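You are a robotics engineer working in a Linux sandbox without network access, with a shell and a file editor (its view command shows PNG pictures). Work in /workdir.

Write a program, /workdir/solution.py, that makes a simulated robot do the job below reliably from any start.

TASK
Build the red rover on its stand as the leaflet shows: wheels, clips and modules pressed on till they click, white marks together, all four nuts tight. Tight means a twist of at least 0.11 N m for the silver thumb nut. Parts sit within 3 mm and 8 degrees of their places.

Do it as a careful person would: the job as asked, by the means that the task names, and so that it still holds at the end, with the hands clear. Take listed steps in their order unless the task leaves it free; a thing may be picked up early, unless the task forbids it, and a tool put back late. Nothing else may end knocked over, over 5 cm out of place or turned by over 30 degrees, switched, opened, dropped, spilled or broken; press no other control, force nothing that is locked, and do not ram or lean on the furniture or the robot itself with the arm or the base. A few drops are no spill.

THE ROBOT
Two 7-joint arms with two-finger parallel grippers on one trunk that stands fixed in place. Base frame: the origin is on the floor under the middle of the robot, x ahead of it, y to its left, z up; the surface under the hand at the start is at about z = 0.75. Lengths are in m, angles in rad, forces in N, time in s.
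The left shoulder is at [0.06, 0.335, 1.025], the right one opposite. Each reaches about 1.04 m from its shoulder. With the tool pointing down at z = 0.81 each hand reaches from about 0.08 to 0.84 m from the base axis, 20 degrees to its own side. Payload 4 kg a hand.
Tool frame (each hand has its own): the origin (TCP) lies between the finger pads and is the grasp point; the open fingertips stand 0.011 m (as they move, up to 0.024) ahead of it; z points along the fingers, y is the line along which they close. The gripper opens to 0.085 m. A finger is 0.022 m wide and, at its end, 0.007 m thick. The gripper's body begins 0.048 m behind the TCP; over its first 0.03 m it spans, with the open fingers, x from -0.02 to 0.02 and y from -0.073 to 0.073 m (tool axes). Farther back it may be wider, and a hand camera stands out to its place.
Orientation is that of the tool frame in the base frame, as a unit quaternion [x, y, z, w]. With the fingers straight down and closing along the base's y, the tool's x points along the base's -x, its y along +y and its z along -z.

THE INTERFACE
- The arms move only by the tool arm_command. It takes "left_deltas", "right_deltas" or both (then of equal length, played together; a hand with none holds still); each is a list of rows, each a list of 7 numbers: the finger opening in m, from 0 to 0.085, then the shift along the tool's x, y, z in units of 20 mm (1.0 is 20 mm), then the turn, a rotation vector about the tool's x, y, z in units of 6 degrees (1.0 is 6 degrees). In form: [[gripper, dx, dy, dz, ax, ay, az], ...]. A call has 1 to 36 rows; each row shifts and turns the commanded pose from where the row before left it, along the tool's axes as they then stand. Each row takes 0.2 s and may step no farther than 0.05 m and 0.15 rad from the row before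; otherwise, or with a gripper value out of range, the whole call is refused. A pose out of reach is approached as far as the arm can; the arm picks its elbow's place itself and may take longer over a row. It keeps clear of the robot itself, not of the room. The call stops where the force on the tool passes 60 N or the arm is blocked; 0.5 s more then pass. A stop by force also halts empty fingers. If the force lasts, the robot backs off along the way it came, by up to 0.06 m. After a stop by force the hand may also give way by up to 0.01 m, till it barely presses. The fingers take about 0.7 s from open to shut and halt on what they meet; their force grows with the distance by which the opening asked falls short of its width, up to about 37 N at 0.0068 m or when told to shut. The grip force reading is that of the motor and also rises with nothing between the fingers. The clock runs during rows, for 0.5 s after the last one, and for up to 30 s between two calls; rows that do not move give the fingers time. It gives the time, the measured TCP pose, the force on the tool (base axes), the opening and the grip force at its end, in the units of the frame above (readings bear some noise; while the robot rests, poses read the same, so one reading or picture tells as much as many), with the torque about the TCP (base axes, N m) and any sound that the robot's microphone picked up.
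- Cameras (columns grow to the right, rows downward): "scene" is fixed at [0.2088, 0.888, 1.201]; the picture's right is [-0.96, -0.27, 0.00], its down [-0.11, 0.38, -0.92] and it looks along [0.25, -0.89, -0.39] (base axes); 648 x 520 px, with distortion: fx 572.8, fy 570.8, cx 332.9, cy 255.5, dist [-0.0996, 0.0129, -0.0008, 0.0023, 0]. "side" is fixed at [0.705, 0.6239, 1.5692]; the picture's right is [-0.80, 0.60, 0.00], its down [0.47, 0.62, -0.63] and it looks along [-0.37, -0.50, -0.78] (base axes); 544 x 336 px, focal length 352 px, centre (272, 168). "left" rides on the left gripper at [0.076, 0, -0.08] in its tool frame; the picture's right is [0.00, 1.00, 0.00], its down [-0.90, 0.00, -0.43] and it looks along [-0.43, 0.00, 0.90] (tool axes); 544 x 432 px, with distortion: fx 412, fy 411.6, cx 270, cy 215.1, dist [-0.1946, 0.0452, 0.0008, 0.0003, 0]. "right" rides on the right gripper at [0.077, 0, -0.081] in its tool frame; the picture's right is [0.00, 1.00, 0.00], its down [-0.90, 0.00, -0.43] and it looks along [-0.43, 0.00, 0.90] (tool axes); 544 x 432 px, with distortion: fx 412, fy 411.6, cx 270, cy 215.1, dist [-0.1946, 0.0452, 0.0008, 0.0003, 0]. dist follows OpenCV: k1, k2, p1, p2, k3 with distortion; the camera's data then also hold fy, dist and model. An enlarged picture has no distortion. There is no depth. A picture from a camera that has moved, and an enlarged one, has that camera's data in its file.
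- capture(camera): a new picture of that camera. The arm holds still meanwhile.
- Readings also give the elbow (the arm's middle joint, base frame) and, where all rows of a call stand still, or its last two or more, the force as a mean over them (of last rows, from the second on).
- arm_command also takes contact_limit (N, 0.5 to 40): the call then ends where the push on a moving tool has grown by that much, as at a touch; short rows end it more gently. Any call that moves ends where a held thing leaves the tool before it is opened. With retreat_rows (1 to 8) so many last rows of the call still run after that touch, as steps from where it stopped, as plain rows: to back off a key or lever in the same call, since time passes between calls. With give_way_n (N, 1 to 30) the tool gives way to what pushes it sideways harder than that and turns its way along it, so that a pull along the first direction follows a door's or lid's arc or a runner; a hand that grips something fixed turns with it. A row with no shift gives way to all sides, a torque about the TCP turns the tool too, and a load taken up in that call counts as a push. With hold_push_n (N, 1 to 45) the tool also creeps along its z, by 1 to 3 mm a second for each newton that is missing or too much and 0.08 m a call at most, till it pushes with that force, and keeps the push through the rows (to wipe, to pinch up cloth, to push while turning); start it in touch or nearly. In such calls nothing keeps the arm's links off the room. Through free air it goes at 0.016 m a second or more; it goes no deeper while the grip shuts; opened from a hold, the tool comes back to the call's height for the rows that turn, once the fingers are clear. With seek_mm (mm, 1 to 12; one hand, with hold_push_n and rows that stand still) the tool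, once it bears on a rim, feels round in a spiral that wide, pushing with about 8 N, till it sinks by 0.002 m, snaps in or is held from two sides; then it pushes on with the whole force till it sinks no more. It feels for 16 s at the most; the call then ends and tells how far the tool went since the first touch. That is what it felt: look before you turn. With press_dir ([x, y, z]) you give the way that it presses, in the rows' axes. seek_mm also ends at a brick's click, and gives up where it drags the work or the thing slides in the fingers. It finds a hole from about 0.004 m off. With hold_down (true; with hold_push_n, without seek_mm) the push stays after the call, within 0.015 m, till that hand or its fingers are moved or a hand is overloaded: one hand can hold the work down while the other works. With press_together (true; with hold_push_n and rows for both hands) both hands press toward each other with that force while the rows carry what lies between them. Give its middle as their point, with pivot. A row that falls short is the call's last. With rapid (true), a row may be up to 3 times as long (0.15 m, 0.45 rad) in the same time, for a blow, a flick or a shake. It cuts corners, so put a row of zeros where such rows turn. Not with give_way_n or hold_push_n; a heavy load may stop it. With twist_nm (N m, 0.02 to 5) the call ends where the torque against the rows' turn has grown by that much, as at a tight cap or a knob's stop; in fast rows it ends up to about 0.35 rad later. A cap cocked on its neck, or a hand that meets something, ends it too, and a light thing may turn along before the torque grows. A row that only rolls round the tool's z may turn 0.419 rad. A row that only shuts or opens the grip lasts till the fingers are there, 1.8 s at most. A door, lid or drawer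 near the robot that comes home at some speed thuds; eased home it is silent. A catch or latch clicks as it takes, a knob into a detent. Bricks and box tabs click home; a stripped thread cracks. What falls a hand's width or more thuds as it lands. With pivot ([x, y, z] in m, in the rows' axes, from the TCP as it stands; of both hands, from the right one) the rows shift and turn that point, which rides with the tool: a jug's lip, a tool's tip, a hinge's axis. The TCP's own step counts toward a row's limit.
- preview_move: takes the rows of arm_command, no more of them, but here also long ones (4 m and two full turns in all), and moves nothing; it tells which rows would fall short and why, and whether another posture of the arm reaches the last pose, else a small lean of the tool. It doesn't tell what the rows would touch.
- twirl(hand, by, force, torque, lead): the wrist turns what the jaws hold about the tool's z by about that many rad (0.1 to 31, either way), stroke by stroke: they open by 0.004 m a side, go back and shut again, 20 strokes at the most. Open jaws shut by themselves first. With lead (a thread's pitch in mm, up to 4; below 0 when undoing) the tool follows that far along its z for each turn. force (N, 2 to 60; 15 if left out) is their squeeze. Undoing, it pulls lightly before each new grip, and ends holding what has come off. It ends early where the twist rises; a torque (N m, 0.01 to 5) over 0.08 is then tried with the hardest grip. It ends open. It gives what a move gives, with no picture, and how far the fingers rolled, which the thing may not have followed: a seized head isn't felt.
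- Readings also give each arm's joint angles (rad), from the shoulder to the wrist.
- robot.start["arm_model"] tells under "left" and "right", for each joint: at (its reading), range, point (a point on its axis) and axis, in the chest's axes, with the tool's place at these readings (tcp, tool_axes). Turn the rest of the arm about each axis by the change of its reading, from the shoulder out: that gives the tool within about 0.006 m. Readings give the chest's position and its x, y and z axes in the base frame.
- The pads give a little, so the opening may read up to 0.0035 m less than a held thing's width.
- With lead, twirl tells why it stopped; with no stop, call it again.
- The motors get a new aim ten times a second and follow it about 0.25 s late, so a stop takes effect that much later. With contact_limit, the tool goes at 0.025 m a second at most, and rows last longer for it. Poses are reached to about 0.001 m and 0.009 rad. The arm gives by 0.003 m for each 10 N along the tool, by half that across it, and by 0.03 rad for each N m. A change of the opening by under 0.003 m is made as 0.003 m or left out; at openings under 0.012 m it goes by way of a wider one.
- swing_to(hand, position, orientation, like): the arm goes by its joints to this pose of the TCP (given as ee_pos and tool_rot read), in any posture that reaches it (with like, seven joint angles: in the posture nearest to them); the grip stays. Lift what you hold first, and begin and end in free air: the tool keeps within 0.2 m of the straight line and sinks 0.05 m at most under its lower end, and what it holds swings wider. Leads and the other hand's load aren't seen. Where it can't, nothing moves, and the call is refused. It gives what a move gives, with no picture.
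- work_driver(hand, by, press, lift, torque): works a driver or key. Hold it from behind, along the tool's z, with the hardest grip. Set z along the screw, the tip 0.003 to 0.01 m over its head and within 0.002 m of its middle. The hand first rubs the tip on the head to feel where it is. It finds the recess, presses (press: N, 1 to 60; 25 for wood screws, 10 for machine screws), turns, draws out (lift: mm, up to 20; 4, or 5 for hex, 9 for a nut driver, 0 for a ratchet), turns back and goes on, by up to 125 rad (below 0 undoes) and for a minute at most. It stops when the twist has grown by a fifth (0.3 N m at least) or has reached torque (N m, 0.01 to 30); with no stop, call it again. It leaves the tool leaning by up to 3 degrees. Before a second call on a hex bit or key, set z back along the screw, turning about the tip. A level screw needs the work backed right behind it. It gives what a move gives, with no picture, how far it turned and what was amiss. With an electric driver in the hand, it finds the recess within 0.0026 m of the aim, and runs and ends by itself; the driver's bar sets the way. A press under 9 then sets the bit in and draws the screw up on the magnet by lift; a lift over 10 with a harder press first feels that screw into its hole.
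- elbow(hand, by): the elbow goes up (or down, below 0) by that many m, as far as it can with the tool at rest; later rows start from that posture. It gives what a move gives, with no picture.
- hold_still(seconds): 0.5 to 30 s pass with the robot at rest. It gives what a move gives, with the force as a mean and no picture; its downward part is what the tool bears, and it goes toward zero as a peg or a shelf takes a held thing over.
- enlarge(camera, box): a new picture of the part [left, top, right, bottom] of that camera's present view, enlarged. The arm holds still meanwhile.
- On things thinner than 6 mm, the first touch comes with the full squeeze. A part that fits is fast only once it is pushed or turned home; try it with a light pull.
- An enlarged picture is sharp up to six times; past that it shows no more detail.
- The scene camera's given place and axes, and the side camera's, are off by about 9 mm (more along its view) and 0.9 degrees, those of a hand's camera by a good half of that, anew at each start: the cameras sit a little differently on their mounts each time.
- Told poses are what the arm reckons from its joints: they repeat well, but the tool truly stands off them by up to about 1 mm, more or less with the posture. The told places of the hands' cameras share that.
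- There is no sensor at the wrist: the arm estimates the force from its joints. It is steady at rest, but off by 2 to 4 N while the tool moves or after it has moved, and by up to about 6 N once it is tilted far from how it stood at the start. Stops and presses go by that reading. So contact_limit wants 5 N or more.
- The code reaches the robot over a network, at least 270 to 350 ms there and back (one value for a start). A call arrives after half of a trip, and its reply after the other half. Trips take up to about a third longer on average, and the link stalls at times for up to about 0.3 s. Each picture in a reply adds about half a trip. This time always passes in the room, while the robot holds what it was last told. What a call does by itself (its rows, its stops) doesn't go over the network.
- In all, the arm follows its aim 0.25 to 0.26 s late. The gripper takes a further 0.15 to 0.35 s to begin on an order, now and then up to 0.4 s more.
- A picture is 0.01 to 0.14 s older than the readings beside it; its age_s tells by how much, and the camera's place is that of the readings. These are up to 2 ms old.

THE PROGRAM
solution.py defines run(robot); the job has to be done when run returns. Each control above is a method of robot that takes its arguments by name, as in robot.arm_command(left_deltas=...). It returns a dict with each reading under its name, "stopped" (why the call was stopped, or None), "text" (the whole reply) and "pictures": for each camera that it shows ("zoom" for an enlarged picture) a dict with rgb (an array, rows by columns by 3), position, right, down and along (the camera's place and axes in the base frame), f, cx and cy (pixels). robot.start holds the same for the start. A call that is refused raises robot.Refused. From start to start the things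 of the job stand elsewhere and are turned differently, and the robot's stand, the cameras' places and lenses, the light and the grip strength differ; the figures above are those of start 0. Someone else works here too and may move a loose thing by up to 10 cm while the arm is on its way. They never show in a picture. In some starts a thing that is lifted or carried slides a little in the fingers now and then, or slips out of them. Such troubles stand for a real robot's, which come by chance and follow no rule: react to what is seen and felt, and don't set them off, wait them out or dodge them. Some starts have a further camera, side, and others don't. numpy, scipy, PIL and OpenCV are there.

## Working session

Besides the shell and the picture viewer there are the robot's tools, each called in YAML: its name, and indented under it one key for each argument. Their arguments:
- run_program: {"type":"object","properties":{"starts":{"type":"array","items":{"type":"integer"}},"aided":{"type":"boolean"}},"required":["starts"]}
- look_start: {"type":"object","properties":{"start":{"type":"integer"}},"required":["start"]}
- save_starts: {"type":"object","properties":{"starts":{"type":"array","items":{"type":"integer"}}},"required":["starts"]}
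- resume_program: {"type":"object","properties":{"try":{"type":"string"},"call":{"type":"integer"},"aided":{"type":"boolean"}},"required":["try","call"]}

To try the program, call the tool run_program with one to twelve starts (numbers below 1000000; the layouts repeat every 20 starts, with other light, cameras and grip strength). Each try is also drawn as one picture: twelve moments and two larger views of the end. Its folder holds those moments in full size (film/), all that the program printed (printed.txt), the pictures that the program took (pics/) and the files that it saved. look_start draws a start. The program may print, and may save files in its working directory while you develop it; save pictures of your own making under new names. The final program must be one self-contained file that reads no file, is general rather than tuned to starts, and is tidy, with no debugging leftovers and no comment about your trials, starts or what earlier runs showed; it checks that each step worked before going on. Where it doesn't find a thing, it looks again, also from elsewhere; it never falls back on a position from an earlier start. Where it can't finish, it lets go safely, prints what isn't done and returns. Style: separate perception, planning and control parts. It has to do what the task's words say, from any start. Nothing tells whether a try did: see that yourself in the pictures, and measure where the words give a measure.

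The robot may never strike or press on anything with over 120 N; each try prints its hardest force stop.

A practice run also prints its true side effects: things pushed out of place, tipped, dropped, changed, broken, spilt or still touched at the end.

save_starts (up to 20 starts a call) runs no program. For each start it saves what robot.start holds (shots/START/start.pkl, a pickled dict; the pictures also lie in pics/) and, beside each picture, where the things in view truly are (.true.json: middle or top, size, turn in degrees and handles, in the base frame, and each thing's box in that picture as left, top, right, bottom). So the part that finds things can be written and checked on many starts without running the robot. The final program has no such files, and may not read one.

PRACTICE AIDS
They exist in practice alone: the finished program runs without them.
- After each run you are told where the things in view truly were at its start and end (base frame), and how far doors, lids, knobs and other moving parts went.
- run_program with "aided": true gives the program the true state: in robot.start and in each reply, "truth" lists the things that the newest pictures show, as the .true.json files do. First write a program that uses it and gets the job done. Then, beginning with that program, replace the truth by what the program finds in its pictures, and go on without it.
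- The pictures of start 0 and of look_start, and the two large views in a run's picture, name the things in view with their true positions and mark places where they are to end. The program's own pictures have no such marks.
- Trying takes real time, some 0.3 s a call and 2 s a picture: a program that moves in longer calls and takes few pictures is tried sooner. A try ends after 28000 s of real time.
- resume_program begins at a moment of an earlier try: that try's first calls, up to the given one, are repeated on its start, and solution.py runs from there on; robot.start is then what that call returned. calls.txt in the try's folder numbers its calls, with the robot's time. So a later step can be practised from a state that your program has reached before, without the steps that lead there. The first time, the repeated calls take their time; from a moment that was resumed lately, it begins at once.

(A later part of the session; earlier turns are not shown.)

```bash
cd /workdir; cat src/a_base.py src/b_models.py
```

```text
import copy
import functools
import itertools
import math
from dataclasses import dataclass, field

import cv2
import numpy as np
from scipy.spatial import ConvexHull
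from scipy.spatial.transform import Rotation

MM = 1e-3
DEG = math.pi / 180
X, Y, Z = np.eye(3)


# ======================================================================================
# Geometry: rigid transforms and solids made of convex pieces
# ======================================================================================

def unit(v):
    v = np.asarray(v, float)
    return v / np.linalg.norm(v)


def rot(vector):
    """Rotation matrix of a rotation vector."""
    return cv2.Rodrigues(np.asarray(vector, float))[0]


def rotvec(matrix):
    return Rotation.from_matrix(matrix[:3, :3]).as_rotvec()


def pose(position=(0, 0, 0), rotation=None):
    T = np.eye(4)
    T[:3, 3] = position
    if rotation is not None:
        T[:3, :3] = rotation
    return T


def turn(vector):
    return pose(rotation=rot(vector))


def inv(T):
    return pose(-T[:3, :3].T @ T[:3, 3], T[:3, :3].T)


def apply(T, points):
    return np.asarray(points) @ T[:3, :3].T + T[:3, 3]


def shifted(T, offset):
    return pose(T[:3, 3] + offset, T[:3, :3])


def nudged(T, twist):
    """T shifted by twist[:3] and turned about its own origin by twist[3:], both in outer axes."""
    return pose(T[:3, 3] + twist[:3], rot(twist[3:]) @ T[:3, :3])


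def twist_between(A, B):
    """The twist that nudges A into B."""
    return np.r_[B[:3, 3] - A[:3, 3], rotvec(B[:3, :3] @ A[:3, :3].T)]


def gap_between(A, B):
    """Distance and angle between two poses."""
    twist = twist_between(A, B)
    return np.linalg.norm(twist[:3]), np.linalg.norm(twist[3:])


def heading(T):
    return math.atan2(T[1, 0], T[0, 0])


def wrap(angle):
    return (angle + math.pi) % (2 * math.pi) - math.pi


def cross(a, b):
    a, b = np.asarray(a), np.asarray(b)
    return a[..., [1, 2, 0]] * b[..., [2, 0, 1]] - a[..., [2, 0, 1]] * b[..., [1, 2, 0]]


def box(x, y, z, paint, bevel=0.0):
    """A box over three (low, high) spans in mm, with its edges bevelled."""
    spans = np.sort(np.array([x, y, z], float), axis=1)
    signs = np.array(list(itertools.product((-1, 1), repeat=3)))
    corners = spans.mean(1) + signs * (spans[:, 1] - spans[:, 0]) / 2
    if bevel:
        corners = np.vstack([corners - signs * bevel * (1 - axis) for axis in np.eye(3)])
    return corners, paint


def lathe(profile, paint, at=(0, 0, 0), axis=2, sides=24):
    """A convex turned piece from (radius, height) pairs in mm."""
    a = np.arange(sides) * 2 * math.pi / sides
    points = np.vstack([np.c_[r * np.cos(a), r * np.sin(a), np.full(sides, h)] for r, h in profile])
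    return np.roll(points, axis - 2, axis=1) + at, paint


def disc(radius, span, paint, **placing):
    return lathe([(radius, span[0]), (radius, span[1])], paint, **placing)


def wall(axis, inner, outer, span, height, lead, paint, foot=0.0):
    """An upright wall across the x (0) or y (1) axis whose inner top edge is a lead-in."""
    lip = inner + math.copysign(lead[0], outer - inner)
    section = [(inner, foot), (outer, foot), (outer, height), (lip, height), (inner, height - lead[1])]
    points = np.array([(a, s, h) for a, h in section for s in span], float)
    return (points[:, [1, 0, 2]] if axis else points), paint


def socket(middle, half_x, half_y, thick, height, lead, paint):
    """Four walls round a rectangular seat that lies on the x axis."""
    walls = []
    for s in (-1, 1):
        walls.append(wall(0, middle + s * half_x, middle + s * (half_x + thick),
                          (-half_y - thick, half_y + thick), height, lead, paint))
        walls.append(wall(1, s * half_y, s * (half_y + thick),
                          (middle - half_x - thick, middle + half_x + thick), height, lead, paint))
    return walls


class Solid:
    """A rigid shape: the union of painted convex pieces (given in mm, kept in m)."""

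    CREASE = math.cos(25 * DEG)

    def __init__(self, pieces):
        vertices, triangles, planes, edges, paints, starts, owners = [], [], [], [], [], [], []
        for index, (points, paint) in enumerate(pieces):
            hull = ConvexHull(points * MM)
            _, first, face = np.unique(np.round(hull.equations, 5) + 0.0, axis=0,
                                       return_index=True, return_inverse=True)
            face = face.ravel() + len(planes)
            for i, (corners, others) in enumerate(zip(hull.simplices, hull.neighbors)):
                for k, j in enumerate(others):
                    if i < j and face[i] != face[j]:
                        edges.append((*(np.delete(corners, k) + len(vertices)), face[i], face[j]))
            starts.append(len(planes))
            triangles.extend(points[hull.simplices] * MM)
            vertices.extend(points * MM)
            planes.extend(hull.equations[first])
            paints.extend([paint] * len(first))
            owners.extend([index] * len(first))
        self.vertices, self.triangles, self.planes = np.array(vertices), np.array(triangles), np.array(planes)
        self.edges, self.starts = np.array(edges), np.array(starts)
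        self.paints, self.owners = np.array(paints), np.array(owners)
        normals = self.planes[:, :3]
        self.sharp = (normals[self.edges[:, 2]] * normals[self.edges[:, 3]]).sum(1) < self.CREASE
        self.low, self.high = self.vertices.min(0), self.vertices.max(0)
        self.middle = (self.low + self.high) / 2
        self.radius = np.linalg.norm(self.vertices - self.middle, axis=1).max()

    def cast(self, eye, rays):
        """Range along each ray (inf for a miss) and the face that it hits."""
        slope = (rays @ self.planes[:, :3].T).astype(np.float32)
        slope[np.abs(slope) < 1e-9] = 1e-9
        ranges = -(self.planes[:, :3] @ eye + self.planes[:, 3]).astype(np.float32) / slope
        entries = np.where(slope < 0, ranges, -np.inf)
        enter = np.maximum.reduceat(entries, self.starts, axis=1)
        leave = np.minimum.reduceat(np.where(slope > 0, ranges, np.inf), self.starts, axis=1)
        enter[(enter >= leave) | (enter <= 0)] = np.inf
        piece = enter.argmin(1)
        face = np.where(self.owners == piece[:, None], entries, -np.inf).argmax(1)
        return enter[np.arange(len(rays)), piece].astype(float), face

    def distance(self, points):
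        """Signed distance of points from the solid (a lower bound off its corners)."""
        heights = points @ self.planes[:, :3].T + self.planes[:, 3]
        return np.maximum.reduceat(heights, self.starts, axis=1).min(1)

    def wire(self):
        """Points along the edges, close enough to stand for the solid in a contact test."""
        ends = self.vertices[self.edges[:, :2]]
        counts = np.ceil(np.linalg.norm(ends[:, 1] - ends[:, 0], axis=1) / (self.radius / 30 + 2 * MM))
        points = np.vstack([np.linspace(a, b, int(n) + 1) for (a, b), n in zip(ends, counts)])
        return points[np.unique(np.round(points / (1.5 * MM)), axis=0, return_index=True)[1]]

    @functools.cache
    def skin(self, spacing):
        """Points all over the surface, about that far apart."""
        points = [self.vertices]
        for a, b, c in self.triangles:
            count = math.ceil(1.5 * np.linalg.norm([b - a, c - b, a - c], axis=1).max() / spacing)
            s, t = np.array(np.triu_indices(count + 1)) / count
            points.append(a + np.outer(s, b - a) + np.outer(1 - t, c - a))
        points = np.vstack([points[0], self.wire, *points[1:]])
        points = points[np.sort(np.unique(np.round(points / spacing), axis=0, return_index=True)[1])]
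        return np.vstack([self.vertices, points[self.distance(points) > -0.5 * MM]])

    def tops(self, T, xs, ys):
        """The height of the solid, placed at T, over a grid (-inf beside it)."""
        planes = (self.planes @ inv(T)).astype(np.float32)
        planes[np.abs(planes[:, 2]) < 1e-6, 2] = 1e-6
        heights = np.full((len(xs), len(ys)), -np.inf, np.float32)
        for piece in np.split(planes, self.starts[1:]):
            top, bottom = np.full((2, *heights.shape), np.inf, np.float32) * np.float32([[[1]], [[-1]]])
            for a, b, c, d in piece:
                level = np.add.outer(np.float32(xs) * (-a / c), (np.float32(ys) * b + d) / -c)
                top, bottom = (np.minimum(top, level), bottom) if c > 0 else (top, np.maximum(bottom, level))
            np.maximum(heights, np.where(top >= bottom, top, -np.inf), out=heights)
        return heights

    def box_distance(self, points):
        """Distance of points from the bounding box."""
        return np.linalg.norm(np.maximum(np.abs(points - self.middle) - (self.high - self.middle), 0), axis=1)

    def box_gap(self, other, T):
        """A lower bound on the distance from another solid that stands at T in this one's frame."""
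        reach = self.high - self.middle + np.abs(T[:3, :3]) @ (other.high - other.middle)
        return (np.abs(apply(T, other.middle) - self.middle) - reach).max()


def clearance(a, Ta, b, Tb, far):
    """Distance between two placed solids (below 0 if they overlap), or `far` if it is more."""
    b_in_a, a_in_b = inv(Ta) @ Tb, inv(Tb) @ Ta
    if a.box_gap(b, b_in_a) > far or b.box_gap(a, a_in_b) > far:
        return far
    least = far
    for solid, points in ((a, apply(b_in_a, b.wire)), (b, apply(a_in_b, a.wire))):
        points = points[solid.box_distance(points) < least]
        if len(points):
            least = min(least, solid.distance(points).min())
    return least
from a_base import *


# ======================================================================================
# Models: the gripper, the kit and the leaflet's steps (lengths in mm)
# ======================================================================================

BARE, RED, YELLOW, BLUE, ORANGE, GREEN, CYAN, BLACK, WHITE, STEEL, GREY, HOLE = range(12)

PAD_HALF_WIDTH = 11 * MM
PAD_LENGTH = 37 * MM
FULLY_OPEN = 0.085
CAMERA_IN_TOOL = pose([0.0768, 0, -0.0815], rot(-0.4448 * Y) @ rot(90 * DEG * Z))


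def fingertip(opening):
    """How far the fingertips stand ahead of the TCP at this opening."""
    return math.sqrt(0.05715 ** 2 - (opening / 2 - 0.0058) ** 2) - 0.03285


def finger_pieces(opening):
    w, tip = opening / 2 / MM, fingertip(opening) / MM
    joint = (60.5 + 7.5 * min(1.0, w / 28), -61 - 27 * (w / 42.5) ** 1.1)
    links = [(w + 1, tip - 38, 13.5), (w + 15, tip - 38, 13.5), (w + 27, tip - 41, 13.5), (w + 31, tip - 49, 18),
             (w + 1, tip - 50, 18), (*joint, 19.5), (joint[0] - 8, joint[1] - 8, 19.5), (6, -78, 19.5)]
    pieces = []
    for s in (-1, 1):
        pieces += [box((-11, 11), (s * w, s * (w + 7.3)), (tip - 38, tip), BLACK),
                   box((-8.5, 8.5), (s * (w + 7), s * (w + 13.5)), (tip - 40, tip - 6), BLACK),
                   (np.array([(e * x, s * y, z) for y, z, x in links for e in (-1, 1)]), BLACK)]
    return pieces


@functools.cache
def fingers(opening_mm):
    return Solid(finger_pieces(opening_mm * MM))


def open_pad_pieces():
    """The pads of the open hand as its camera sees them."""
    corner = [(6 + 5 * math.cos(a), 6.05 + 5 * math.sin(a)) for a in np.arange(0, 91, 22.5) * DEG]
    profile = [(side * x, z) for x, z in [(11, -26.5), *corner] for side in (-1, 1)]
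    return [(np.array([(x, side * y, z) for x, z in profile for y in span]), paint)
            for span, paint in (((42.83, 44.3), BLACK), ((44.3, 49.4), GREY)) for side in (-1, 1)]


OPEN_PADS = Solid(open_pad_pieces())
PAD_LINKS = Solid([box((-14, 12), (s * 36, s * 60), (-45, -27.5), BLACK) for s in (-1, 1)])
PALM = Solid([
    (np.array([(e * x, s * y, z) for x, y, z in ((20, 18, -48), (20, 42, -78), (20, 42, -102))
               for e in (-1, 1) for s in (-1, 1)], float), BLACK),
    disc(39, (-135, -97), BLACK, sides=10),
    box((-55, -30), (-30, 30), (-119, -81), BLACK),
    (np.array([(x, y, z) for x, z in ((98, -102), (86, -77), (60, -89), (73, -115), (36, -123), (36, -110))
               for y in (-15, 15)], float), BLACK),
    box((30, 80), (-48, 48), (-166, -131), WHITE)])
WRIST = Solid([disc(50, (-355, -133), WHITE, sides=10)])

LEAD_IN = (1.45, 1.55)
STUDS = [(x, y) for x in (-86, 86) for y in (-48, 48)]
MOTOR_SEAT, CLIP_SEAT, AXLE = (-33.5, 46, 11.2), (-36, 46, 0), (-55, 66, 11.2)
BATTERY_SEAT, LINE_SEAT = 22, 82
CONTROLLER_SEAT, BEACON_SEAT, SONAR_SEAT = -52, 42, 83
SPACER_LENGTH, DECK_THICKNESS, STUD_HEIGHT = 42, 4, 54.4
TRAY_HALF, TRAY_LEVEL, BENCH_LEVEL, BENCH_FRONT = (140, 420), -25.4, -30.4, 183


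def mark(x, half_y, top):
    return box(x, (-half_y, half_y), (top - 0.3, top + 0.2), WHITE)


def chassis_pieces():
    pieces = [box((-100, 100), (-63, 63), (-4, 0), RED, 0.5), mark((92.4, 96.7), 6.1, 0)]
    pieces += socket(BATTERY_SEAT, 34.4, 17.4, 2.4, 6.9, LEAD_IN, BLACK)
    pieces += socket(LINE_SEAT, 6.4, 22.4, 2.4, 5.9, LEAD_IN, BLACK)
    x, y, _ = MOTOR_SEAT
    for side, end in itertools.product((-1, 1), repeat=2):
        pieces.append(wall(0, x + end * 33, x + end * 35.9, (side * (y - 12.4), side * (y + 12.4)), 8.6, LEAD_IN, BLACK))
        pieces += [wall(1, side * y + end * 9.8, side * y + end * 12.4, span, 5.7, LEAD_IN, BLACK)
                   for span in ((x - 33, -42.9), (-29.1, -13.1))]
    for at in STUDS:
        pieces += [disc(2.35, (0, 41.2), GREY, at=(*at, 0), sides=16),
                   lathe([(2.5, 41.2), (2.5, 52.7), (1.5, STUD_HEIGHT)], STEEL, at=(*at, 0), sides=16)]
    return pieces


def motor_pieces():
    at = (AXLE[0] - MOTOR_SEAT[0], 0, 0)
    return [box((-32.5, 4.6), (-11.2, 11.2), (-9.5, 9.5), YELLOW, 2),
            box((4.5, 9.5), (-11.2, 11.2), (-9.5, 9.5), YELLOW, 1.1),
            box((9.5, 27.5), (-10.4, 10.4), (-8.6, 8.6), STEEL, 3.8),
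            box((27.5, 32.5), (-11.2, 11.2), (-9.5, 9.5), BLACK, 1.1),
            disc(4.6, (9.5, 19.6), WHITE, at=at, sides=16),
            lathe([(2.7, 19.6), (2.7, 28.4), (1.7, 29.5)], WHITE, at=at, sides=16)]


def clip_pieces():
    legs = [wall(1, s * 9.8, s * 12.8, (-6, 6), 0, (1.25, 2), BLUE, foot=-23)[0] * (1, 1, -1) for s in (-1, 1)]
    return [box((-6, 6), (-12.8, 12.8), (23, 28), BLUE, 1.1)] + [(leg, BLUE) for leg in legs]


def wheel_pieces():
    return [lathe([(26, 0), (28.1, 2.4), (28.1, 19.6), (26, 22)], BLACK, sides=32),
            disc(20, (-0.02, 22.02), YELLOW, sides=32)]


def battery_pieces():
    return [box((-34, 34), (-17, 17), (0, 22), BLACK), box((-25, 25), (-14, 14), (21, 22.1), CYAN)]


def line_sensor_pieces():
    return [box((-6, 6), (-22, 22), (0, 10.5), BLACK), box((-8, 8), (-24, 24), (10.5, 12.5), GREEN),
            mark((3.5, 7.8), 7, 12.5)] + [
            box((-5.6, 1.6), (y - 3.6, y + 3.6), (12.5, 16.3), BLUE, 0.7) for y in (-15, 0, 15)]


def spacer_pieces():
    return [disc(6.5, (0, SPACER_LENGTH), WHITE), disc(2.9, (-0.02, SPACER_LENGTH + 0.02), HOLE, sides=16)]


def nut_pieces():
    return [disc(6, (0, 5), STEEL), disc(11, (5, 14), STEEL), disc(2.8, (-0.02, 14.02), HOLE, sides=16)]


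def deck_pieces():
    pieces = [box((-100, 100), (-63, 63), (-DECK_THICKNESS, 0), BLACK), box((-7, 7), (-25, 25), (0, 20), ORANGE, 2.9),
              mark((92.2, 96.5), 6.1, 0), mark((-27.7, -23.4), 6.1, 0),
              disc(13.1, (0, 6), GREY, at=(BEACON_SEAT, 0, 0))]
    pieces += socket(CONTROLLER_SEAT, 20.4, 25.4, 2.4, 6, LEAD_IN, GREY)
    pieces += socket(SONAR_SEAT, 5.4, 18.4, 2.4, 6, LEAD_IN, GREY)
    return pieces + [disc(3.7, (-1, 0.02), HOLE, at=(*at, 0), sides=16) for at in STUDS]


def beacon_pieces():
    return [disc(10, (0, 10.5), BLACK), lathe([(10, 10.5), (10, 26), (8.4, 30.5), (3.6, 33.7)], ORANGE)]


def sonar_pieces():
    pieces = [box((-5, 5), (-18, 18), (0, 8), BLACK), box((-5, 3), (-22.5, 22.5), (8, 29), BLUE, 1.2),
              mark((-1, 3.1), 7, 29)]
    for y in (-13, 13):
        pieces += [disc(8.05, (3, 12), STEEL, at=(0, y, 18.8), axis=0, sides=16),
                   disc(6.55, (3, 12.1), BLACK, at=(0, y, 18.8), axis=0, sides=16)]
    return pieces


def controller_pieces():
    return [box((-20, 20), (-25, 25), (0, 10.4), BLACK), box((-22, 22), (-27.5, 27.5), (10.4, 12), BLUE),
            box((-9, 5), (-7, 7), (12, 14), BLACK), box((-21.5, -10.5), (9, 21), (12, 18), STEEL, 0.8),
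            mark((17.1, 21.2), 7, 12)]


def tray_groups():
    """The tray's rim, rails, pegs and holder and the stand, in the frame of the chassis."""
    (x, y), floor = TRAY_HALF, TRAY_LEVEL
    rims = [[box(*spans, (BENCH_LEVEL, floor + 4), GREY)] for s in (-1, 1)
            for spans in (((s * (x - 3), s * x), (-y, y)), ((-x, x), (s * (y - 3), s * y)))]
    rails = [box((-75, 75), (at - 4, at + 4), (floor, floor + 11), GREY) for at in (295, 365)]
    pegs = [disc(2.4, (floor, floor + 11), BLACK, at=(*at, 0), sides=8)
            for at in itertools.product((-100.5, -48.5), (-335, -285))]
    holder = [(points + (0, 232, floor), paint) for points, paint in socket(107.6, 6, 19, 2, 4, (0.5, 0.5), GREY)]
    stand = [box((-100, 100), (-63, 63), (floor, -4), BLACK)]
    for s in (-1, 1):
        stand += [box((s * 100.5, s * 107), span, (floor, -1), BLACK) for span in ((-41, -19), (19, 41))]
        stand += [box(span, (s * 63.5, s * 69), (floor, -1), BLACK) for span in ((-99, -81), (31, 49))]
    return [*rims, rails, pegs, holder, stand]


def leaflet_pieces():
    sheet = [(x, y, z) for y in (-210, 210) for x, z in ((0, 5), (-3, 3), (-149, 265), (-152, 263))]
    prop = [(x, y, z) for y in (-170, 170) for x, z in ((-3, 0), (-130, 225), (-190, 0))]
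    return [(np.array(sheet, float), WHITE), (np.array(prop, float), WHITE)]


CHASSIS = Solid(chassis_pieces())
TRAY = [Solid(group) for group in tray_groups()]
TRAY_FLOOR = Solid([box(*((-half, half) for half in TRAY_HALF), (BENCH_LEVEL, TRAY_LEVEL), GREY)])
LEAFLET = Solid(leaflet_pieces())
LEAFLET_BERTH = Solid([(np.vstack([points + 12 * np.array(way) for way in itertools.product((-1, 1), repeat=3)]), paint)
                       for points, paint in leaflet_pieces()])
LEAFLET_SHEET = Solid(leaflet_pieces()[:1])


@dataclass(eq=False)
class Kind:
    """A sort of part.

    `paint` is the colour to look for, `fold` the number of its like turns about its z (0: any),
    `ups` those of its axes that usually point up, and each of `faces` a pair of sides to grip:
    the axis across them and their spans along x, y and z (mm).
    """
    name: str
    pieces: list
    paint: int
    fold: int
    ups: list
    faces: list
    two_ended: bool = False

    def __post_init__(self):
        self.solid = Solid(self.pieces)

    def twins(self):
        """The moves that leave the part as it was."""
        count = self.fold or 24
        turns = [turn(Z * 2 * math.pi * k / count) for k in range(count)]
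        flip = pose(2 * self.solid.middle * Z, rot(math.pi * Y))
        return np.array(turns + [T @ flip for T in turns if self.two_ended])

    def tipped(self, A, B):
        """The least angle between the part's up at pose A and at pose B."""
        if not self.fold:
            a, b = (math.acos(np.clip(T[2, 2], -1, 1)) for T in (A, B))
            return min(abs(a - b), abs(math.pi - a - b) if self.two_ended else math.pi)
        return math.acos(np.clip(((A @ self.twins)[:, 2, :3] @ B[2, :3]).max(), -1, 1))

    def rests(self):
        """The poses in which the part can lie on the level z = 0, the usual ones first."""
        hull = ConvexHull(self.solid.vertices)
        volumes = [ConvexHull(points).volume for points, _ in self.pieces]
        centre = np.average([points.mean(0) for points, _ in self.pieces], 0, volumes) * MM
        normals, depths = hull.equations[:, :3], -(hull.equations @ np.r_[centre, 1])
        feet = centre + normals * depths[:, None]
        steady = (feet @ normals.T + hull.equations[:, 3]).max(1) < 1e-6
        rests = []
        for up in [*self.ups, *-normals[steady][np.argsort(depths[steady])]]:
            R = Rotation.align_vectors([Z], [up])[0].as_matrix()
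            T = pose(-(R @ self.solid.middle) * (1, 1, 0) - Z * (self.solid.vertices @ R[2]).min(), R)
            bears = np.ptp(self.solid.vertices[apply(T, self.solid.vertices)[:, 2] < 0.3 * MM] @ R[:2].T, axis=0)
            if all(self.tipped(T, other) > 20 * DEG for other in rests) and (
                    len(rests) < len(self.ups) or not self.fold or bears.min() > 4 * MM):
                rests.append(T)
        return rests

    def turns_of(self, rest, step):
        """The rest, turned on the level into each of its unlike positions."""
        like = sum(np.allclose((rest @ twin)[2, :3], rest[2, :3], atol=0.02) for twin in self.twins)
        count = 1 if not self.fold and abs(rest[2, 2]) > 0.99 else round(2 * math.pi / like / step)
        return [turn(Z * 2 * math.pi * k / like / count) @ rest for k in range(count)]


MOTOR = Kind("motor", motor_pieces(), YELLOW, 1, [Z],
             [(0, (-32.5, 32.5), (-9.5, 9.5), (-8, 8)), (1, (-30, 9), (-11.2, 11.2), (-7.5, 7.5)),
              (2, (-14, 9), (-9.5, 9.5), (-9.5, 9.5))])
CLIP = Kind("clip", clip_pieces(), BLUE, 2, [X, Z],
            [(1, (-6, 6), (-12.8, 12.8), (4, 27)), (0, (-6, 6), (-12, 12), (23, 27))])
WHEEL = Kind("wheel", wheel_pieces(), YELLOW, 0, [Z],
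             [(1, (-1, 1), (-28.1, 28.1), (2, 20)), (2, (-25, 25), (-8, 8), (0, 22))])
LINE_SENSOR = Kind("line sensor", line_sensor_pieces(), BLUE, 1, [Z],
                   [(0, (-8, 8), (-22, 22), (10.5, 12.5)), (1, (-8, 8), (-24, 24), (10.5, 12.5))])
BATTERY = Kind("battery", battery_pieces(), CYAN, 2, [Z], [(axis, (-34, 34), (-17, 17), (0, 22)) for axis in range(3)])
SPACER = Kind("spacer", spacer_pieces(), WHITE, 0, [Z], [(1, (-1, 1), (-6.5, 6.5), (0, SPACER_LENGTH))], two_ended=True)
DECK = Kind("deck", deck_pieces(), ORANGE, 1, [Z],
            [(0, (-7, 7), (-22, 22), (3, 17)), (1, (-4, 4), (-25, 25), (3, 17))])
NUT = Kind("nut", nut_pieces(), STEEL, 0, [Z], [(1, (-1, 1), (-11, 11), (5, 14))])
BEACON = Kind("beacon", beacon_pieces(), ORANGE, 0, [Z, X], [(1, (-1, 1), (-10, 10), (0, 26))])
SONAR = Kind("sonar", sonar_pieces(), BLUE, 1, [X, Z], [(1, (-4, 2), (-22.5, 22.5), (9, 28))])
CONTROLLER = Kind("controller", controller_pieces(), BLUE, 1, [Z],
                  [(axis, (-22, 22), (-27.5, 27.5), (10.4, 12)) for axis in range(2)])
KIT = {DECK: 1, WHEEL: 2, BATTERY: 1, MOTOR: 2, CONTROLLER: 1, LINE_SENSOR: 1, SONAR: 1, BEACON: 1,
       CLIP: 2, SPACER: 4, NUT: 4}
LAID, PRESSED, SCREWED = "laid", "pressed", "screwed"


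class Seat:
    """A part's place on the chassis: it goes in `depth` mm along `way`, into the part in seat `on`, if any."""

    def __init__(self, kind, at, depth, fixing, rotation=None, way=-Z, on=None):
        self.kind, self.fixing, self.way, self.on = kind, fixing, way, on
        self.T, self.depth = pose(np.array(at) * MM, rotation), depth * MM


def leaflet_steps():
    """The seats that each step of the leaflet fills."""
    sides = [(np.array([1, side, 1]), rot(-side * 90 * DEG * X)) for side in (-1, 1)]
    level = SPACER_LENGTH + DECK_THICKNESS
    motors = [Seat(MOTOR, MOTOR_SEAT * mirror, 8.6, LAID, outward) for mirror, outward in sides]
    deck = Seat(DECK, (0, 0, level), STUD_HEIGHT - SPACER_LENGTH, LAID)
    return [motors,
            [Seat(CLIP, CLIP_SEAT * mirror, 22.4, PRESSED) for mirror, _ in sides],
            [Seat(WHEEL, AXLE * mirror, 10, PRESSED, outward, -outward[:, 2], motor)
             for (mirror, outward), motor in zip(sides, motors)],
            [Seat(LINE_SENSOR, (LINE_SEAT, 0, 0), 6, PRESSED), Seat(BATTERY, (BATTERY_SEAT, 0, 0), 7, PRESSED)],
            [Seat(SPACER, (*at, 0), STUD_HEIGHT, LAID) for at in STUDS],
            [deck],
            [Seat(NUT, (*at, level), STUD_HEIGHT - level, SCREWED) for at in STUDS],
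            [Seat(kind, (x, 0, level), 6, PRESSED, on=deck)
             for kind, x in ((BEACON, BEACON_SEAT), (SONAR, SONAR_SEAT), (CONTROLLER, CONTROLLER_SEAT))]]
```

```bash
cd /workdir; cat src/c_vision.py
```

```text
from b_models import *


# ======================================================================================
# Perception: fitting the models' edges to pictures
# ======================================================================================

HUES = {RED: (2, 14, 0.22), YELLOW: (50, 14, 0.25), BLUE: (222, 17, 0.30),
        ORANGE: (26, 12, 0.42), GREEN: (130, 40, 0.15), CYAN: (182, 16, 0.25)}
TINT = np.zeros((12, 3))
for _paint, _rgb in {RED: (1, 0, 0), YELLOW: (1, 0.8, 0), BLUE: (0, 0.3, 1), ORANGE: (1, 0.45, 0),
                     GREEN: (0, 1, 0.2), CYAN: (0, 1, 1)}.items():
    TINT[_paint] = unit(np.array(_rgb) - np.mean(_rgb))
SHADE = np.zeros(12)
SHADE[[BLACK, HOLE, WHITE]] = -0.6, -1.0, 1.0
EDGE_BINS = 8


def ramp(value, low, high):
    return np.clip((value - low) / (high - low), 0, 1)


class View:
    """A picture, the place of its camera, and what of the robot stands in it."""

    def __init__(self, picture, position=None, correction=None, blockers=()):
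        u, _, vt = np.linalg.svd(np.c_[picture["right"], picture["down"], picture["along"]])
        self.told = pose(picture["position"] if position is None else position, u @ vt)
        self.T = self.told if correction is None else self.told @ correction
        self.f = np.array([picture["f"], picture.get("fy", picture["f"])], float)
        self.centre = np.array([picture["cx"], picture["cy"]], float)
        self.dist = np.array(picture["dist"], float) if "dist" in picture else None
        self.rgb = np.ascontiguousarray(picture["rgb"][..., :3])
        self.size = np.array(self.rgb.shape[1::-1])
        self.blockers = list(blockers)

    def forget(self):
        """Drop what was worked out from the pixels."""
        for name in ("smooth", "grain", "paints", "edge_maps", "half"):
            self.__dict__.pop(name, None)
        return self

    def half(self):
        """The same view with half as many pixels."""
        small = copy.copy(self).forget()
        small.size = np.round(self.size / math.sqrt(2)).astype(int)
        small.rgb = cv2.resize(self.rgb, tuple(small.size), interpolation=cv2.INTER_AREA)
        small.f, small.centre = self.f * small.size / self.size, (self.centre + 0.5) * small.size / self.size - 0.5
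        return small

    def coarse(self, point, pixel):
        """The view reduced till a pixel covers about that length at this point."""
        return self if self.scale(point) * pixel < 1.2 or self.size[1] < 70 else self.half.coarse(point, pixel)

    @property
    def eye(self):
        return self.T[:3, 3]

    def project(self, points):
        local = (np.asarray(points) - self.eye) @ self.T[:3, :3]
        p = local[..., :2] / np.maximum(local[..., 2:], 0.01)
        if self.dist is not None:
            k1, k2, p1, p2, k3 = self.dist
            r2 = np.minimum((p * p).sum(-1, keepdims=True), 4)
            p = (p * (1 + r2 * (k1 + r2 * (k2 + r2 * k3))) + 2 * p * (p @ [p2, p1])[..., None] + r2 * [p2, p1])
        return p * self.f + self.centre

    def on_level(self, pixel, z):
        """The point at height z that shows at this pixel."""
        p = (np.asarray(pixel, float) - self.centre) / self.f
        if self.dist is not None:
            p = cv2.undistortPoints(p.reshape(1, 1, 2), np.eye(3), self.dist).ravel()
        ray = self.T[:3, :3] @ np.r_[p, 1]
        return self.eye + ray * (z - self.eye[2]) / min(ray[2], -0.05)

    def scale(self, point):
        """Pixels for each metre at this point."""
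        return self.f[0] / max(0.02, (point - self.eye) @ self.T[:3, 2])

    def inside(self, pixels, border=3):
        return ((pixels >= border) & (pixels <= self.size - 1 - border)).all(-1)

    def hidden(self, points, others=(), slack=0.5 * MM):
        """Which points lie behind the fingers or the other (solid, pose) pairs."""
        rays = points - self.eye
        ranges = np.linalg.norm(rays, axis=1)
        rays = rays / ranges[:, None]
        hidden = np.zeros(len(points), bool)
        for solid, T in [*self.blockers, *others]:
            toward = apply(T, solid.middle) - self.eye
            along = rays @ toward
            near = np.flatnonzero((toward @ toward - along ** 2 < solid.radius ** 2) & (along - solid.radius < ranges))
            if len(near):
                hidden[near] |= solid.cast(apply(inv(T), self.eye), rays[near] @ T[:3, :3])[0] < ranges[near] - slack
        return hidden

    def shows(self, points, others=(), border=3):
        points = np.atleast_2d(points)
        return self.inside(self.project(points), border) & ~self.hidden(points, others)

    def smooth(self):
        return cv2.GaussianBlur(self.rgb.astype(np.float32) / 255, (0, 0), 0.8)

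    def grain(self):
        """The size of the brightness steps that noise alone makes."""
        steps = np.linalg.norm(self.smooth[::3, 1:] - self.smooth[::3, :-1], axis=2)
        return max(0.003, float(np.median(steps)))

    def paints(self):
        """For each paint, how well each pixel agrees with it (0 to 255)."""
        hue, saturation, value = cv2.split(cv2.cvtColor(self.smooth, cv2.COLOR_RGB2HSV))
        maps = np.zeros((12, *hue.shape), np.float32)
        for paint, (middle, width, least) in HUES.items():
            off = np.abs((hue - middle + 180) % 360 - 180)
            maps[paint] = (ramp(off, width + 5, width - 3) * ramp(saturation, least - 0.06, least + 0.08)
                           * ramp(value * saturation, 0.03, 0.07))
        plain = np.maximum(ramp(saturation, 0.4, 0.25), ramp(value * saturation, 0.09, 0.05))
        usual = np.median(value)
        maps[[STEEL, GREY]] = plain
        maps[WHITE] = plain * ramp(value, 0.7 * usual, min(0.9, 1.3 * usual))
        maps[BLACK] = plain * (0.6 + 0.4 * ramp(value, usual, 0.6 * usual))
        maps[HOLE] = 0.5 + 0.5 * ramp(value, usual, 0.6 * usual)
        return (255 * maps).astype(np.uint8)

    def edge_maps(self):
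        """For each direction across an edge, how clearly each pixel lies on one (0 to 255)."""
        gx, gy = (cv2.Sobel(self.smooth, cv2.CV_32F, dx, 1 - dx, scale=1 / 8) for dx in (1, 0))
        xx, xy, yy = (gx * gx).sum(2), (gx * gy).sum(2), (gy * gy).sum(2)
        steps = [np.sqrt(np.maximum(c * c * xx + 2 * c * s * xy + s * s * yy, 0))
                 for c, s in ((math.cos(a), math.sin(a)) for a in np.arange(EDGE_BINS) * math.pi / EDGE_BINS)]
        maps = []
        for k, across in enumerate(steps):
            excess = np.maximum(across - 1.5 * steps[k - EDGE_BINS // 2] - self.grain, 0)
            maps.append(excess / (excess + 0.02 + 2 * self.grain))
        return (255 * np.array(maps)).astype(np.uint8)


@dataclass
class Outline:
    """Sample points on the edges of a solid that a view should show."""
    points: np.ndarray
    tangents: np.ndarray
    paints: np.ndarray
    weights: np.ndarray

    def project(self, T, view):
        """World points, their pixels, and the unit normals from the first paint to the second."""
        world = apply(T, self.points)
        pixels = view.project(world)
        along = view.project(world + 1e-4 * self.tangents @ T[:3, :3].T) - pixels
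        along /= np.linalg.norm(along, axis=1, keepdims=True) + 1e-12
        return world, pixels, along[:, ::-1] * (-1, 1)


def outline_of(solid, T, view, others=(), most=400):
    eye = apply(inv(T), view.eye)
    facing = solid.planes[:, :3] @ eye + solid.planes[:, 3] > 0
    a, b = facing[solid.edges[:, 2]], facing[solid.edges[:, 3]]
    ends = solid.vertices[solid.edges[(a != b) | (a & b & solid.sharp), :2]]
    pixels = view.project(apply(T, ends))
    lengths = np.minimum(np.linalg.norm(pixels[:, 1] - pixels[:, 0], axis=1), 1500)
    lengths[((pixels < 0).all(1) | (pixels > view.size).all(1)).any(1)] = 0
    reach = np.cumsum(lengths)
    stations = np.arange(0.7, reach[-1], max(2.5, reach[-1] / (1.6 * most)))
    index = np.searchsorted(reach, stations)
    spans = ends[index, 1] - ends[index, 0]
    points = ends[index, 1] - spans * ((reach[index] - stations) / lengths[index])[:, None]
    keep = view.shows(apply(T, points), others)
    points, tangents = points[keep], spans[keep] / np.linalg.norm(spans[keep], axis=1, keepdims=True)

    rays = points - eye
    ranges = np.linalg.norm(rays, axis=1)
    rays /= ranges[:, None]
    aside = cross(rays, tangents)
    sine = np.linalg.norm(aside, axis=1)
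    aside *= (1 / view.f[0] / (sine + 1e-9))[:, None]
    hits, faces = (r.reshape(4, -1) for r in
                   solid.cast(eye, np.vstack([rays + k * aside for k in (-1.2, 1.2, -0.02, 0.02)])))
    paints = np.where(np.isfinite(hits[:2]), solid.paints[faces[:2]], BARE)
    bend = (solid.planes[faces[0], :3] * solid.planes[faces[1], :3]).sum(1)
    border = paints[0] != paints[1]
    keep = (hits[2:].min(0) > ranges - 0.3 * MM) & (sine > 0.15) & (border | ((bend < 0.8) & (paints[0] != BARE)))
    weights = np.where(border, 1.0, np.where(bend < 0.4, 0.5, 0.2))
    return Outline(points[keep], tangents[keep], paints.T[keep], weights[keep])


def find_edges(view, outline, pixels, normals, reach):
    """Offset along each normal to the picture's best matching edge, and how clear that is (0 to 1)."""
    step = 0.5 if reach <= 6 else 1.0
    offsets = np.arange(-reach - 2, reach + 2.01, step)
    profile = 0
    for shift in (-1.5, 0, 1.5):
        at = ((pixels + shift * normals[:, ::-1] * (1, -1))[:, None]
              + offsets[:, None] * normals[:, None]).astype(np.float32)
        profile = profile + cv2.remap(view.smooth, at[..., 0], at[..., 1], cv2.INTER_CUBIC,
                                      borderMode=cv2.BORDER_REPLICATE) / 3
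    slope = np.linalg.norm(profile[:, 2:] - profile[:, :-2], axis=2) / (2 * step)
    k = int(2 / step)
    before, after = profile[:, :-2 * k], profile[:, 2 * k:]
    peak, lower, upper = (slope[:, k - 1 + s:slope.shape[1] - k + 1 + s] for s in (0, -1, 1))

    def tint(rgb):
        return (rgb - rgb.mean(2, keepdims=True)) / (rgb.max(2, keepdims=True) + 0.1)

    first, second = outline.paints.T
    hue_step = ((tint(after) - tint(before)) * (TINT[second] - TINT[first])[:, None]).sum(2)
    shade_step = (after - before).mean(2) * (SHADE[second] - SHADE[first])[:, None]
    agreement = np.clip(0.7 + 0.6 * np.tanh(hue_step / 0.1) + 0.3 * np.tanh(shade_step / 0.05), 0.05, 1.0)
    excess = np.maximum(peak - 1.5 * view.grain, 0)
    clear = np.where((peak >= upper) & (peak > lower), excess / (excess + 0.008 + view.grain), 0) * agreement
    best = (clear * np.exp(-0.5 * (offsets[k:-k] / (0.8 * reach)) ** 2)).argmax(1)
    rows = np.arange(len(best))
    a, b, c = lower[rows, best], peak[rows, best], upper[rows, best]
    fine = np.clip(0.5 * (a - c) / np.minimum(a - 2 * b + c, -1e-6), -0.5, 0.5)
    return offsets[k:-k][best] + fine * step, clear[rows, best]


def edge_equations(view, outline, T, reach):
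    """Normal equations for the twist of T that brings the outline onto the picture's edges."""
    if len(outline.points) < 6:
        return np.zeros((6, 6)), np.zeros(6)
    world, pixels, normals = outline.project(T, view)
    offsets, clear = find_edges(view, outline, pixels, normals, reach)
    weights = outline.weights * clear ** 2 / (1 + (offsets / (0.4 * reach)) ** 2) / max(1.0, reach / 2) ** 2
    push = np.stack([((view.project(world + 1e-5 * axis) - pixels) * normals).sum(1) / 1e-5 for axis in (X, Y, Z)], 1)
    J = np.c_[push, cross(world - T[:3, 3], push)]
    return J.T @ (J * weights[:, None]), J.T @ (weights * offsets)


def spread(shift, angle, axes=None):
    """Weight matrix of a pose that is known to within these shifts and angles along the given axes."""
    frame = np.kron(np.eye(2), np.eye(3) if axes is None else axes)
    sigmas = np.r_[np.broadcast_to(shift, 3), np.broadcast_to(angle, 3)]
    return frame @ np.diag(4 / sigmas ** 2) @ frame.T


def fit_pose(solid, T, views, prior, reach, others=(), expected=None, most=400):
    """Refine a pose, first seeking edges `reach` metres off; `prior` holds it near the expected one."""
    expected = T if expected is None else expected
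    widest = max(view.scale(apply(T, solid.middle)) for view in views) * reach
    rounds = max(0, math.ceil(math.log(max(widest, 2) / 2, 1.4))) + 3
    outlines = None
    for index in range(rounds):
        if index % 3 == 0:
            outlines = [outline_of(solid, T, view, others, most) for view in views]
        H, g = prior.copy(), prior @ twist_between(T, expected)
        for view, outline in zip(views, outlines):
            pixels = view.scale(apply(T, solid.middle)) * reach / 1.4 ** index
            dH, dg = edge_equations(view, outline, T, int(np.clip(round(pixels), 2, 40)))
            H, g = H + dH, g + dg
        T = nudged(T, np.linalg.solve(H, g))
    return T


def face_points(solid, T, view, others=(), across=12):
    """Points spread over the visible faces of a solid, and their paints."""
    eye = apply(inv(T), view.eye)
    toward = unit(solid.middle - eye)
    u = unit(cross(toward, [0.3, 0.5, 0.8]))
    frame = np.array([u, cross(toward, u)])
    flat = (solid.vertices - solid.middle) @ frame.T
    grid = np.stack(np.meshgrid(*(np.linspace(a, b, 2 * across + 1)[1::2] for a, b in zip(flat.min(0), flat.max(0)))), -1)
    rays = solid.middle + grid.reshape(-1, 2) @ frame - eye
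    ranges, faces = solid.cast(eye, rays)
    hit = np.isfinite(ranges)
    points = eye + rays[hit] * ranges[hit, None]
    keep = view.shows(apply(T, points), others)
    return points[keep], solid.paints[faces[hit]][keep], keep.mean() if len(keep) else 0.0


def support(solid, T, view, others=()):
    """How well the picture bears out this pose (0 to 1), and what share of the solid it shows."""
    outline = outline_of(solid, T, view, others)
    points, paints, share = face_points(solid, T, view, others, across=16)
    if len(outline.points) < 10 or len(points) < 5:
        return 0.0, 0.0
    _, pixels, normals = outline.project(T, view)
    slack = max(1.0, 0.2 * MM * view.scale(apply(T, solid.middle)))
    offsets, clear = find_edges(view, outline, pixels, normals, math.ceil(2 * slack))
    edges = np.average(clear * np.exp(-0.5 * (offsets / slack) ** 2), weights=outline.weights)
    u, v = np.round(view.project(apply(T, points))).astype(int).T
    colours = view.paints[paints, v, u].mean() / 255
    return float(edges * (0.35 + 0.65 * colours)), float(share)


def joint_support(solid, T, views, others=()):
    """The support of all views together, each counted by how much of the solid it shows."""
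    scores, shares = np.array([support(solid, T, view, others) for view in views]).T
    return float(scores @ shares ** 2 / (shares @ shares + 0.1 * (1 - shares.max())))


def pad_view(views):
    """The mean of a hand's pictures, in which only its own fingers stay sharp, placed in the tool frame."""
    view = copy.copy(views[0]).forget()
    view.rgb = (255 * (np.mean([v.rgb for v in views], 0) / 255) ** 0.7).astype(np.uint8)
    view.told = view.T = CAMERA_IN_TOOL
    view.blockers = [(PAD_LINKS, np.eye(4))]
    return view


def rough_mount(pads):
    """How the hand's camera sits on its mount, as far as the fingers in its picture tell."""
    best = np.eye(4)
    for step, counts in ((np.array([0.005, 0.005, 0.009]), (2, 2, 2)), (np.array([0.002, 0.002, 0.004]), (1, 1, 1))):
        tries = [shifted(best, CAMERA_IN_TOOL[:3, :3] @ (step * k))
                 for k in itertools.product(*(range(-n, n + 1) for n in counts))]
        fits = [fit_pose(OPEN_PADS, T, [pads], spread(0.01, 0.003), 0.55 * step[0], most=100) for T in tries]
        best = max(fits, key=lambda T: support(OPEN_PADS, T, pads)[0])
    return inv(CAMERA_IN_TOOL) @ inv(best) @ CAMERA_IN_TOOL


def calibrate(views, pads, T, correction):
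    """Fit the chassis and the hand camera's seat on its mount to views from several sides."""
    level = spread([0.05, 0.05, 0.02], [0.002, 0.002, 0.3])
    firmness = spread(0.012, 0.02)
    sightings = [(view, CHASSIS, spread(0.5 * MM, 0.0012)) for view in views]
    sightings.append((pads, OPEN_PADS, spread(0.1 * MM, 0.003)))
    for reach in (14, 12, 10, 8, 6, 4, 3, 2, 2, 2):
        H, g = np.zeros((12, 12)), np.zeros(12)
        H[:6, :6], H[6:, 6:] = level, firmness
        g[:6] = level @ twist_between(T, pose(T[:3, 3], rot(heading(T) * Z)))
        g[6:] = -firmness @ np.r_[correction[:3, 3], rotvec(correction)]
        for view, solid, trust in sightings:
            where, loose = (T, 1) if solid is CHASSIS else (np.eye(4), 0)
            view.T = view.told @ correction
            dH, dg = edge_equations(view, outline_of(solid, where, view, most=600), where, reach if loose else 3)
            softened = np.linalg.inv(np.eye(6) + dH @ np.linalg.inv(trust))
            R = view.told[:3, :3]
            lever = np.cross(np.eye(3), where[:3, 3] - view.eye)
            J = np.c_[loose * np.eye(6), -np.block([[R, -lever @ R], [np.zeros((3, 3)), R]])]
            H, g = H + J.T @ softened @ dH @ J, g + J.T @ softened @ dg
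        step = np.linalg.solve(H, g)
        T, correction = nudged(T, step[:6]), nudged(correction, step[6:])
    for view in views:
        view.T = view.told @ correction
    return T, correction
```

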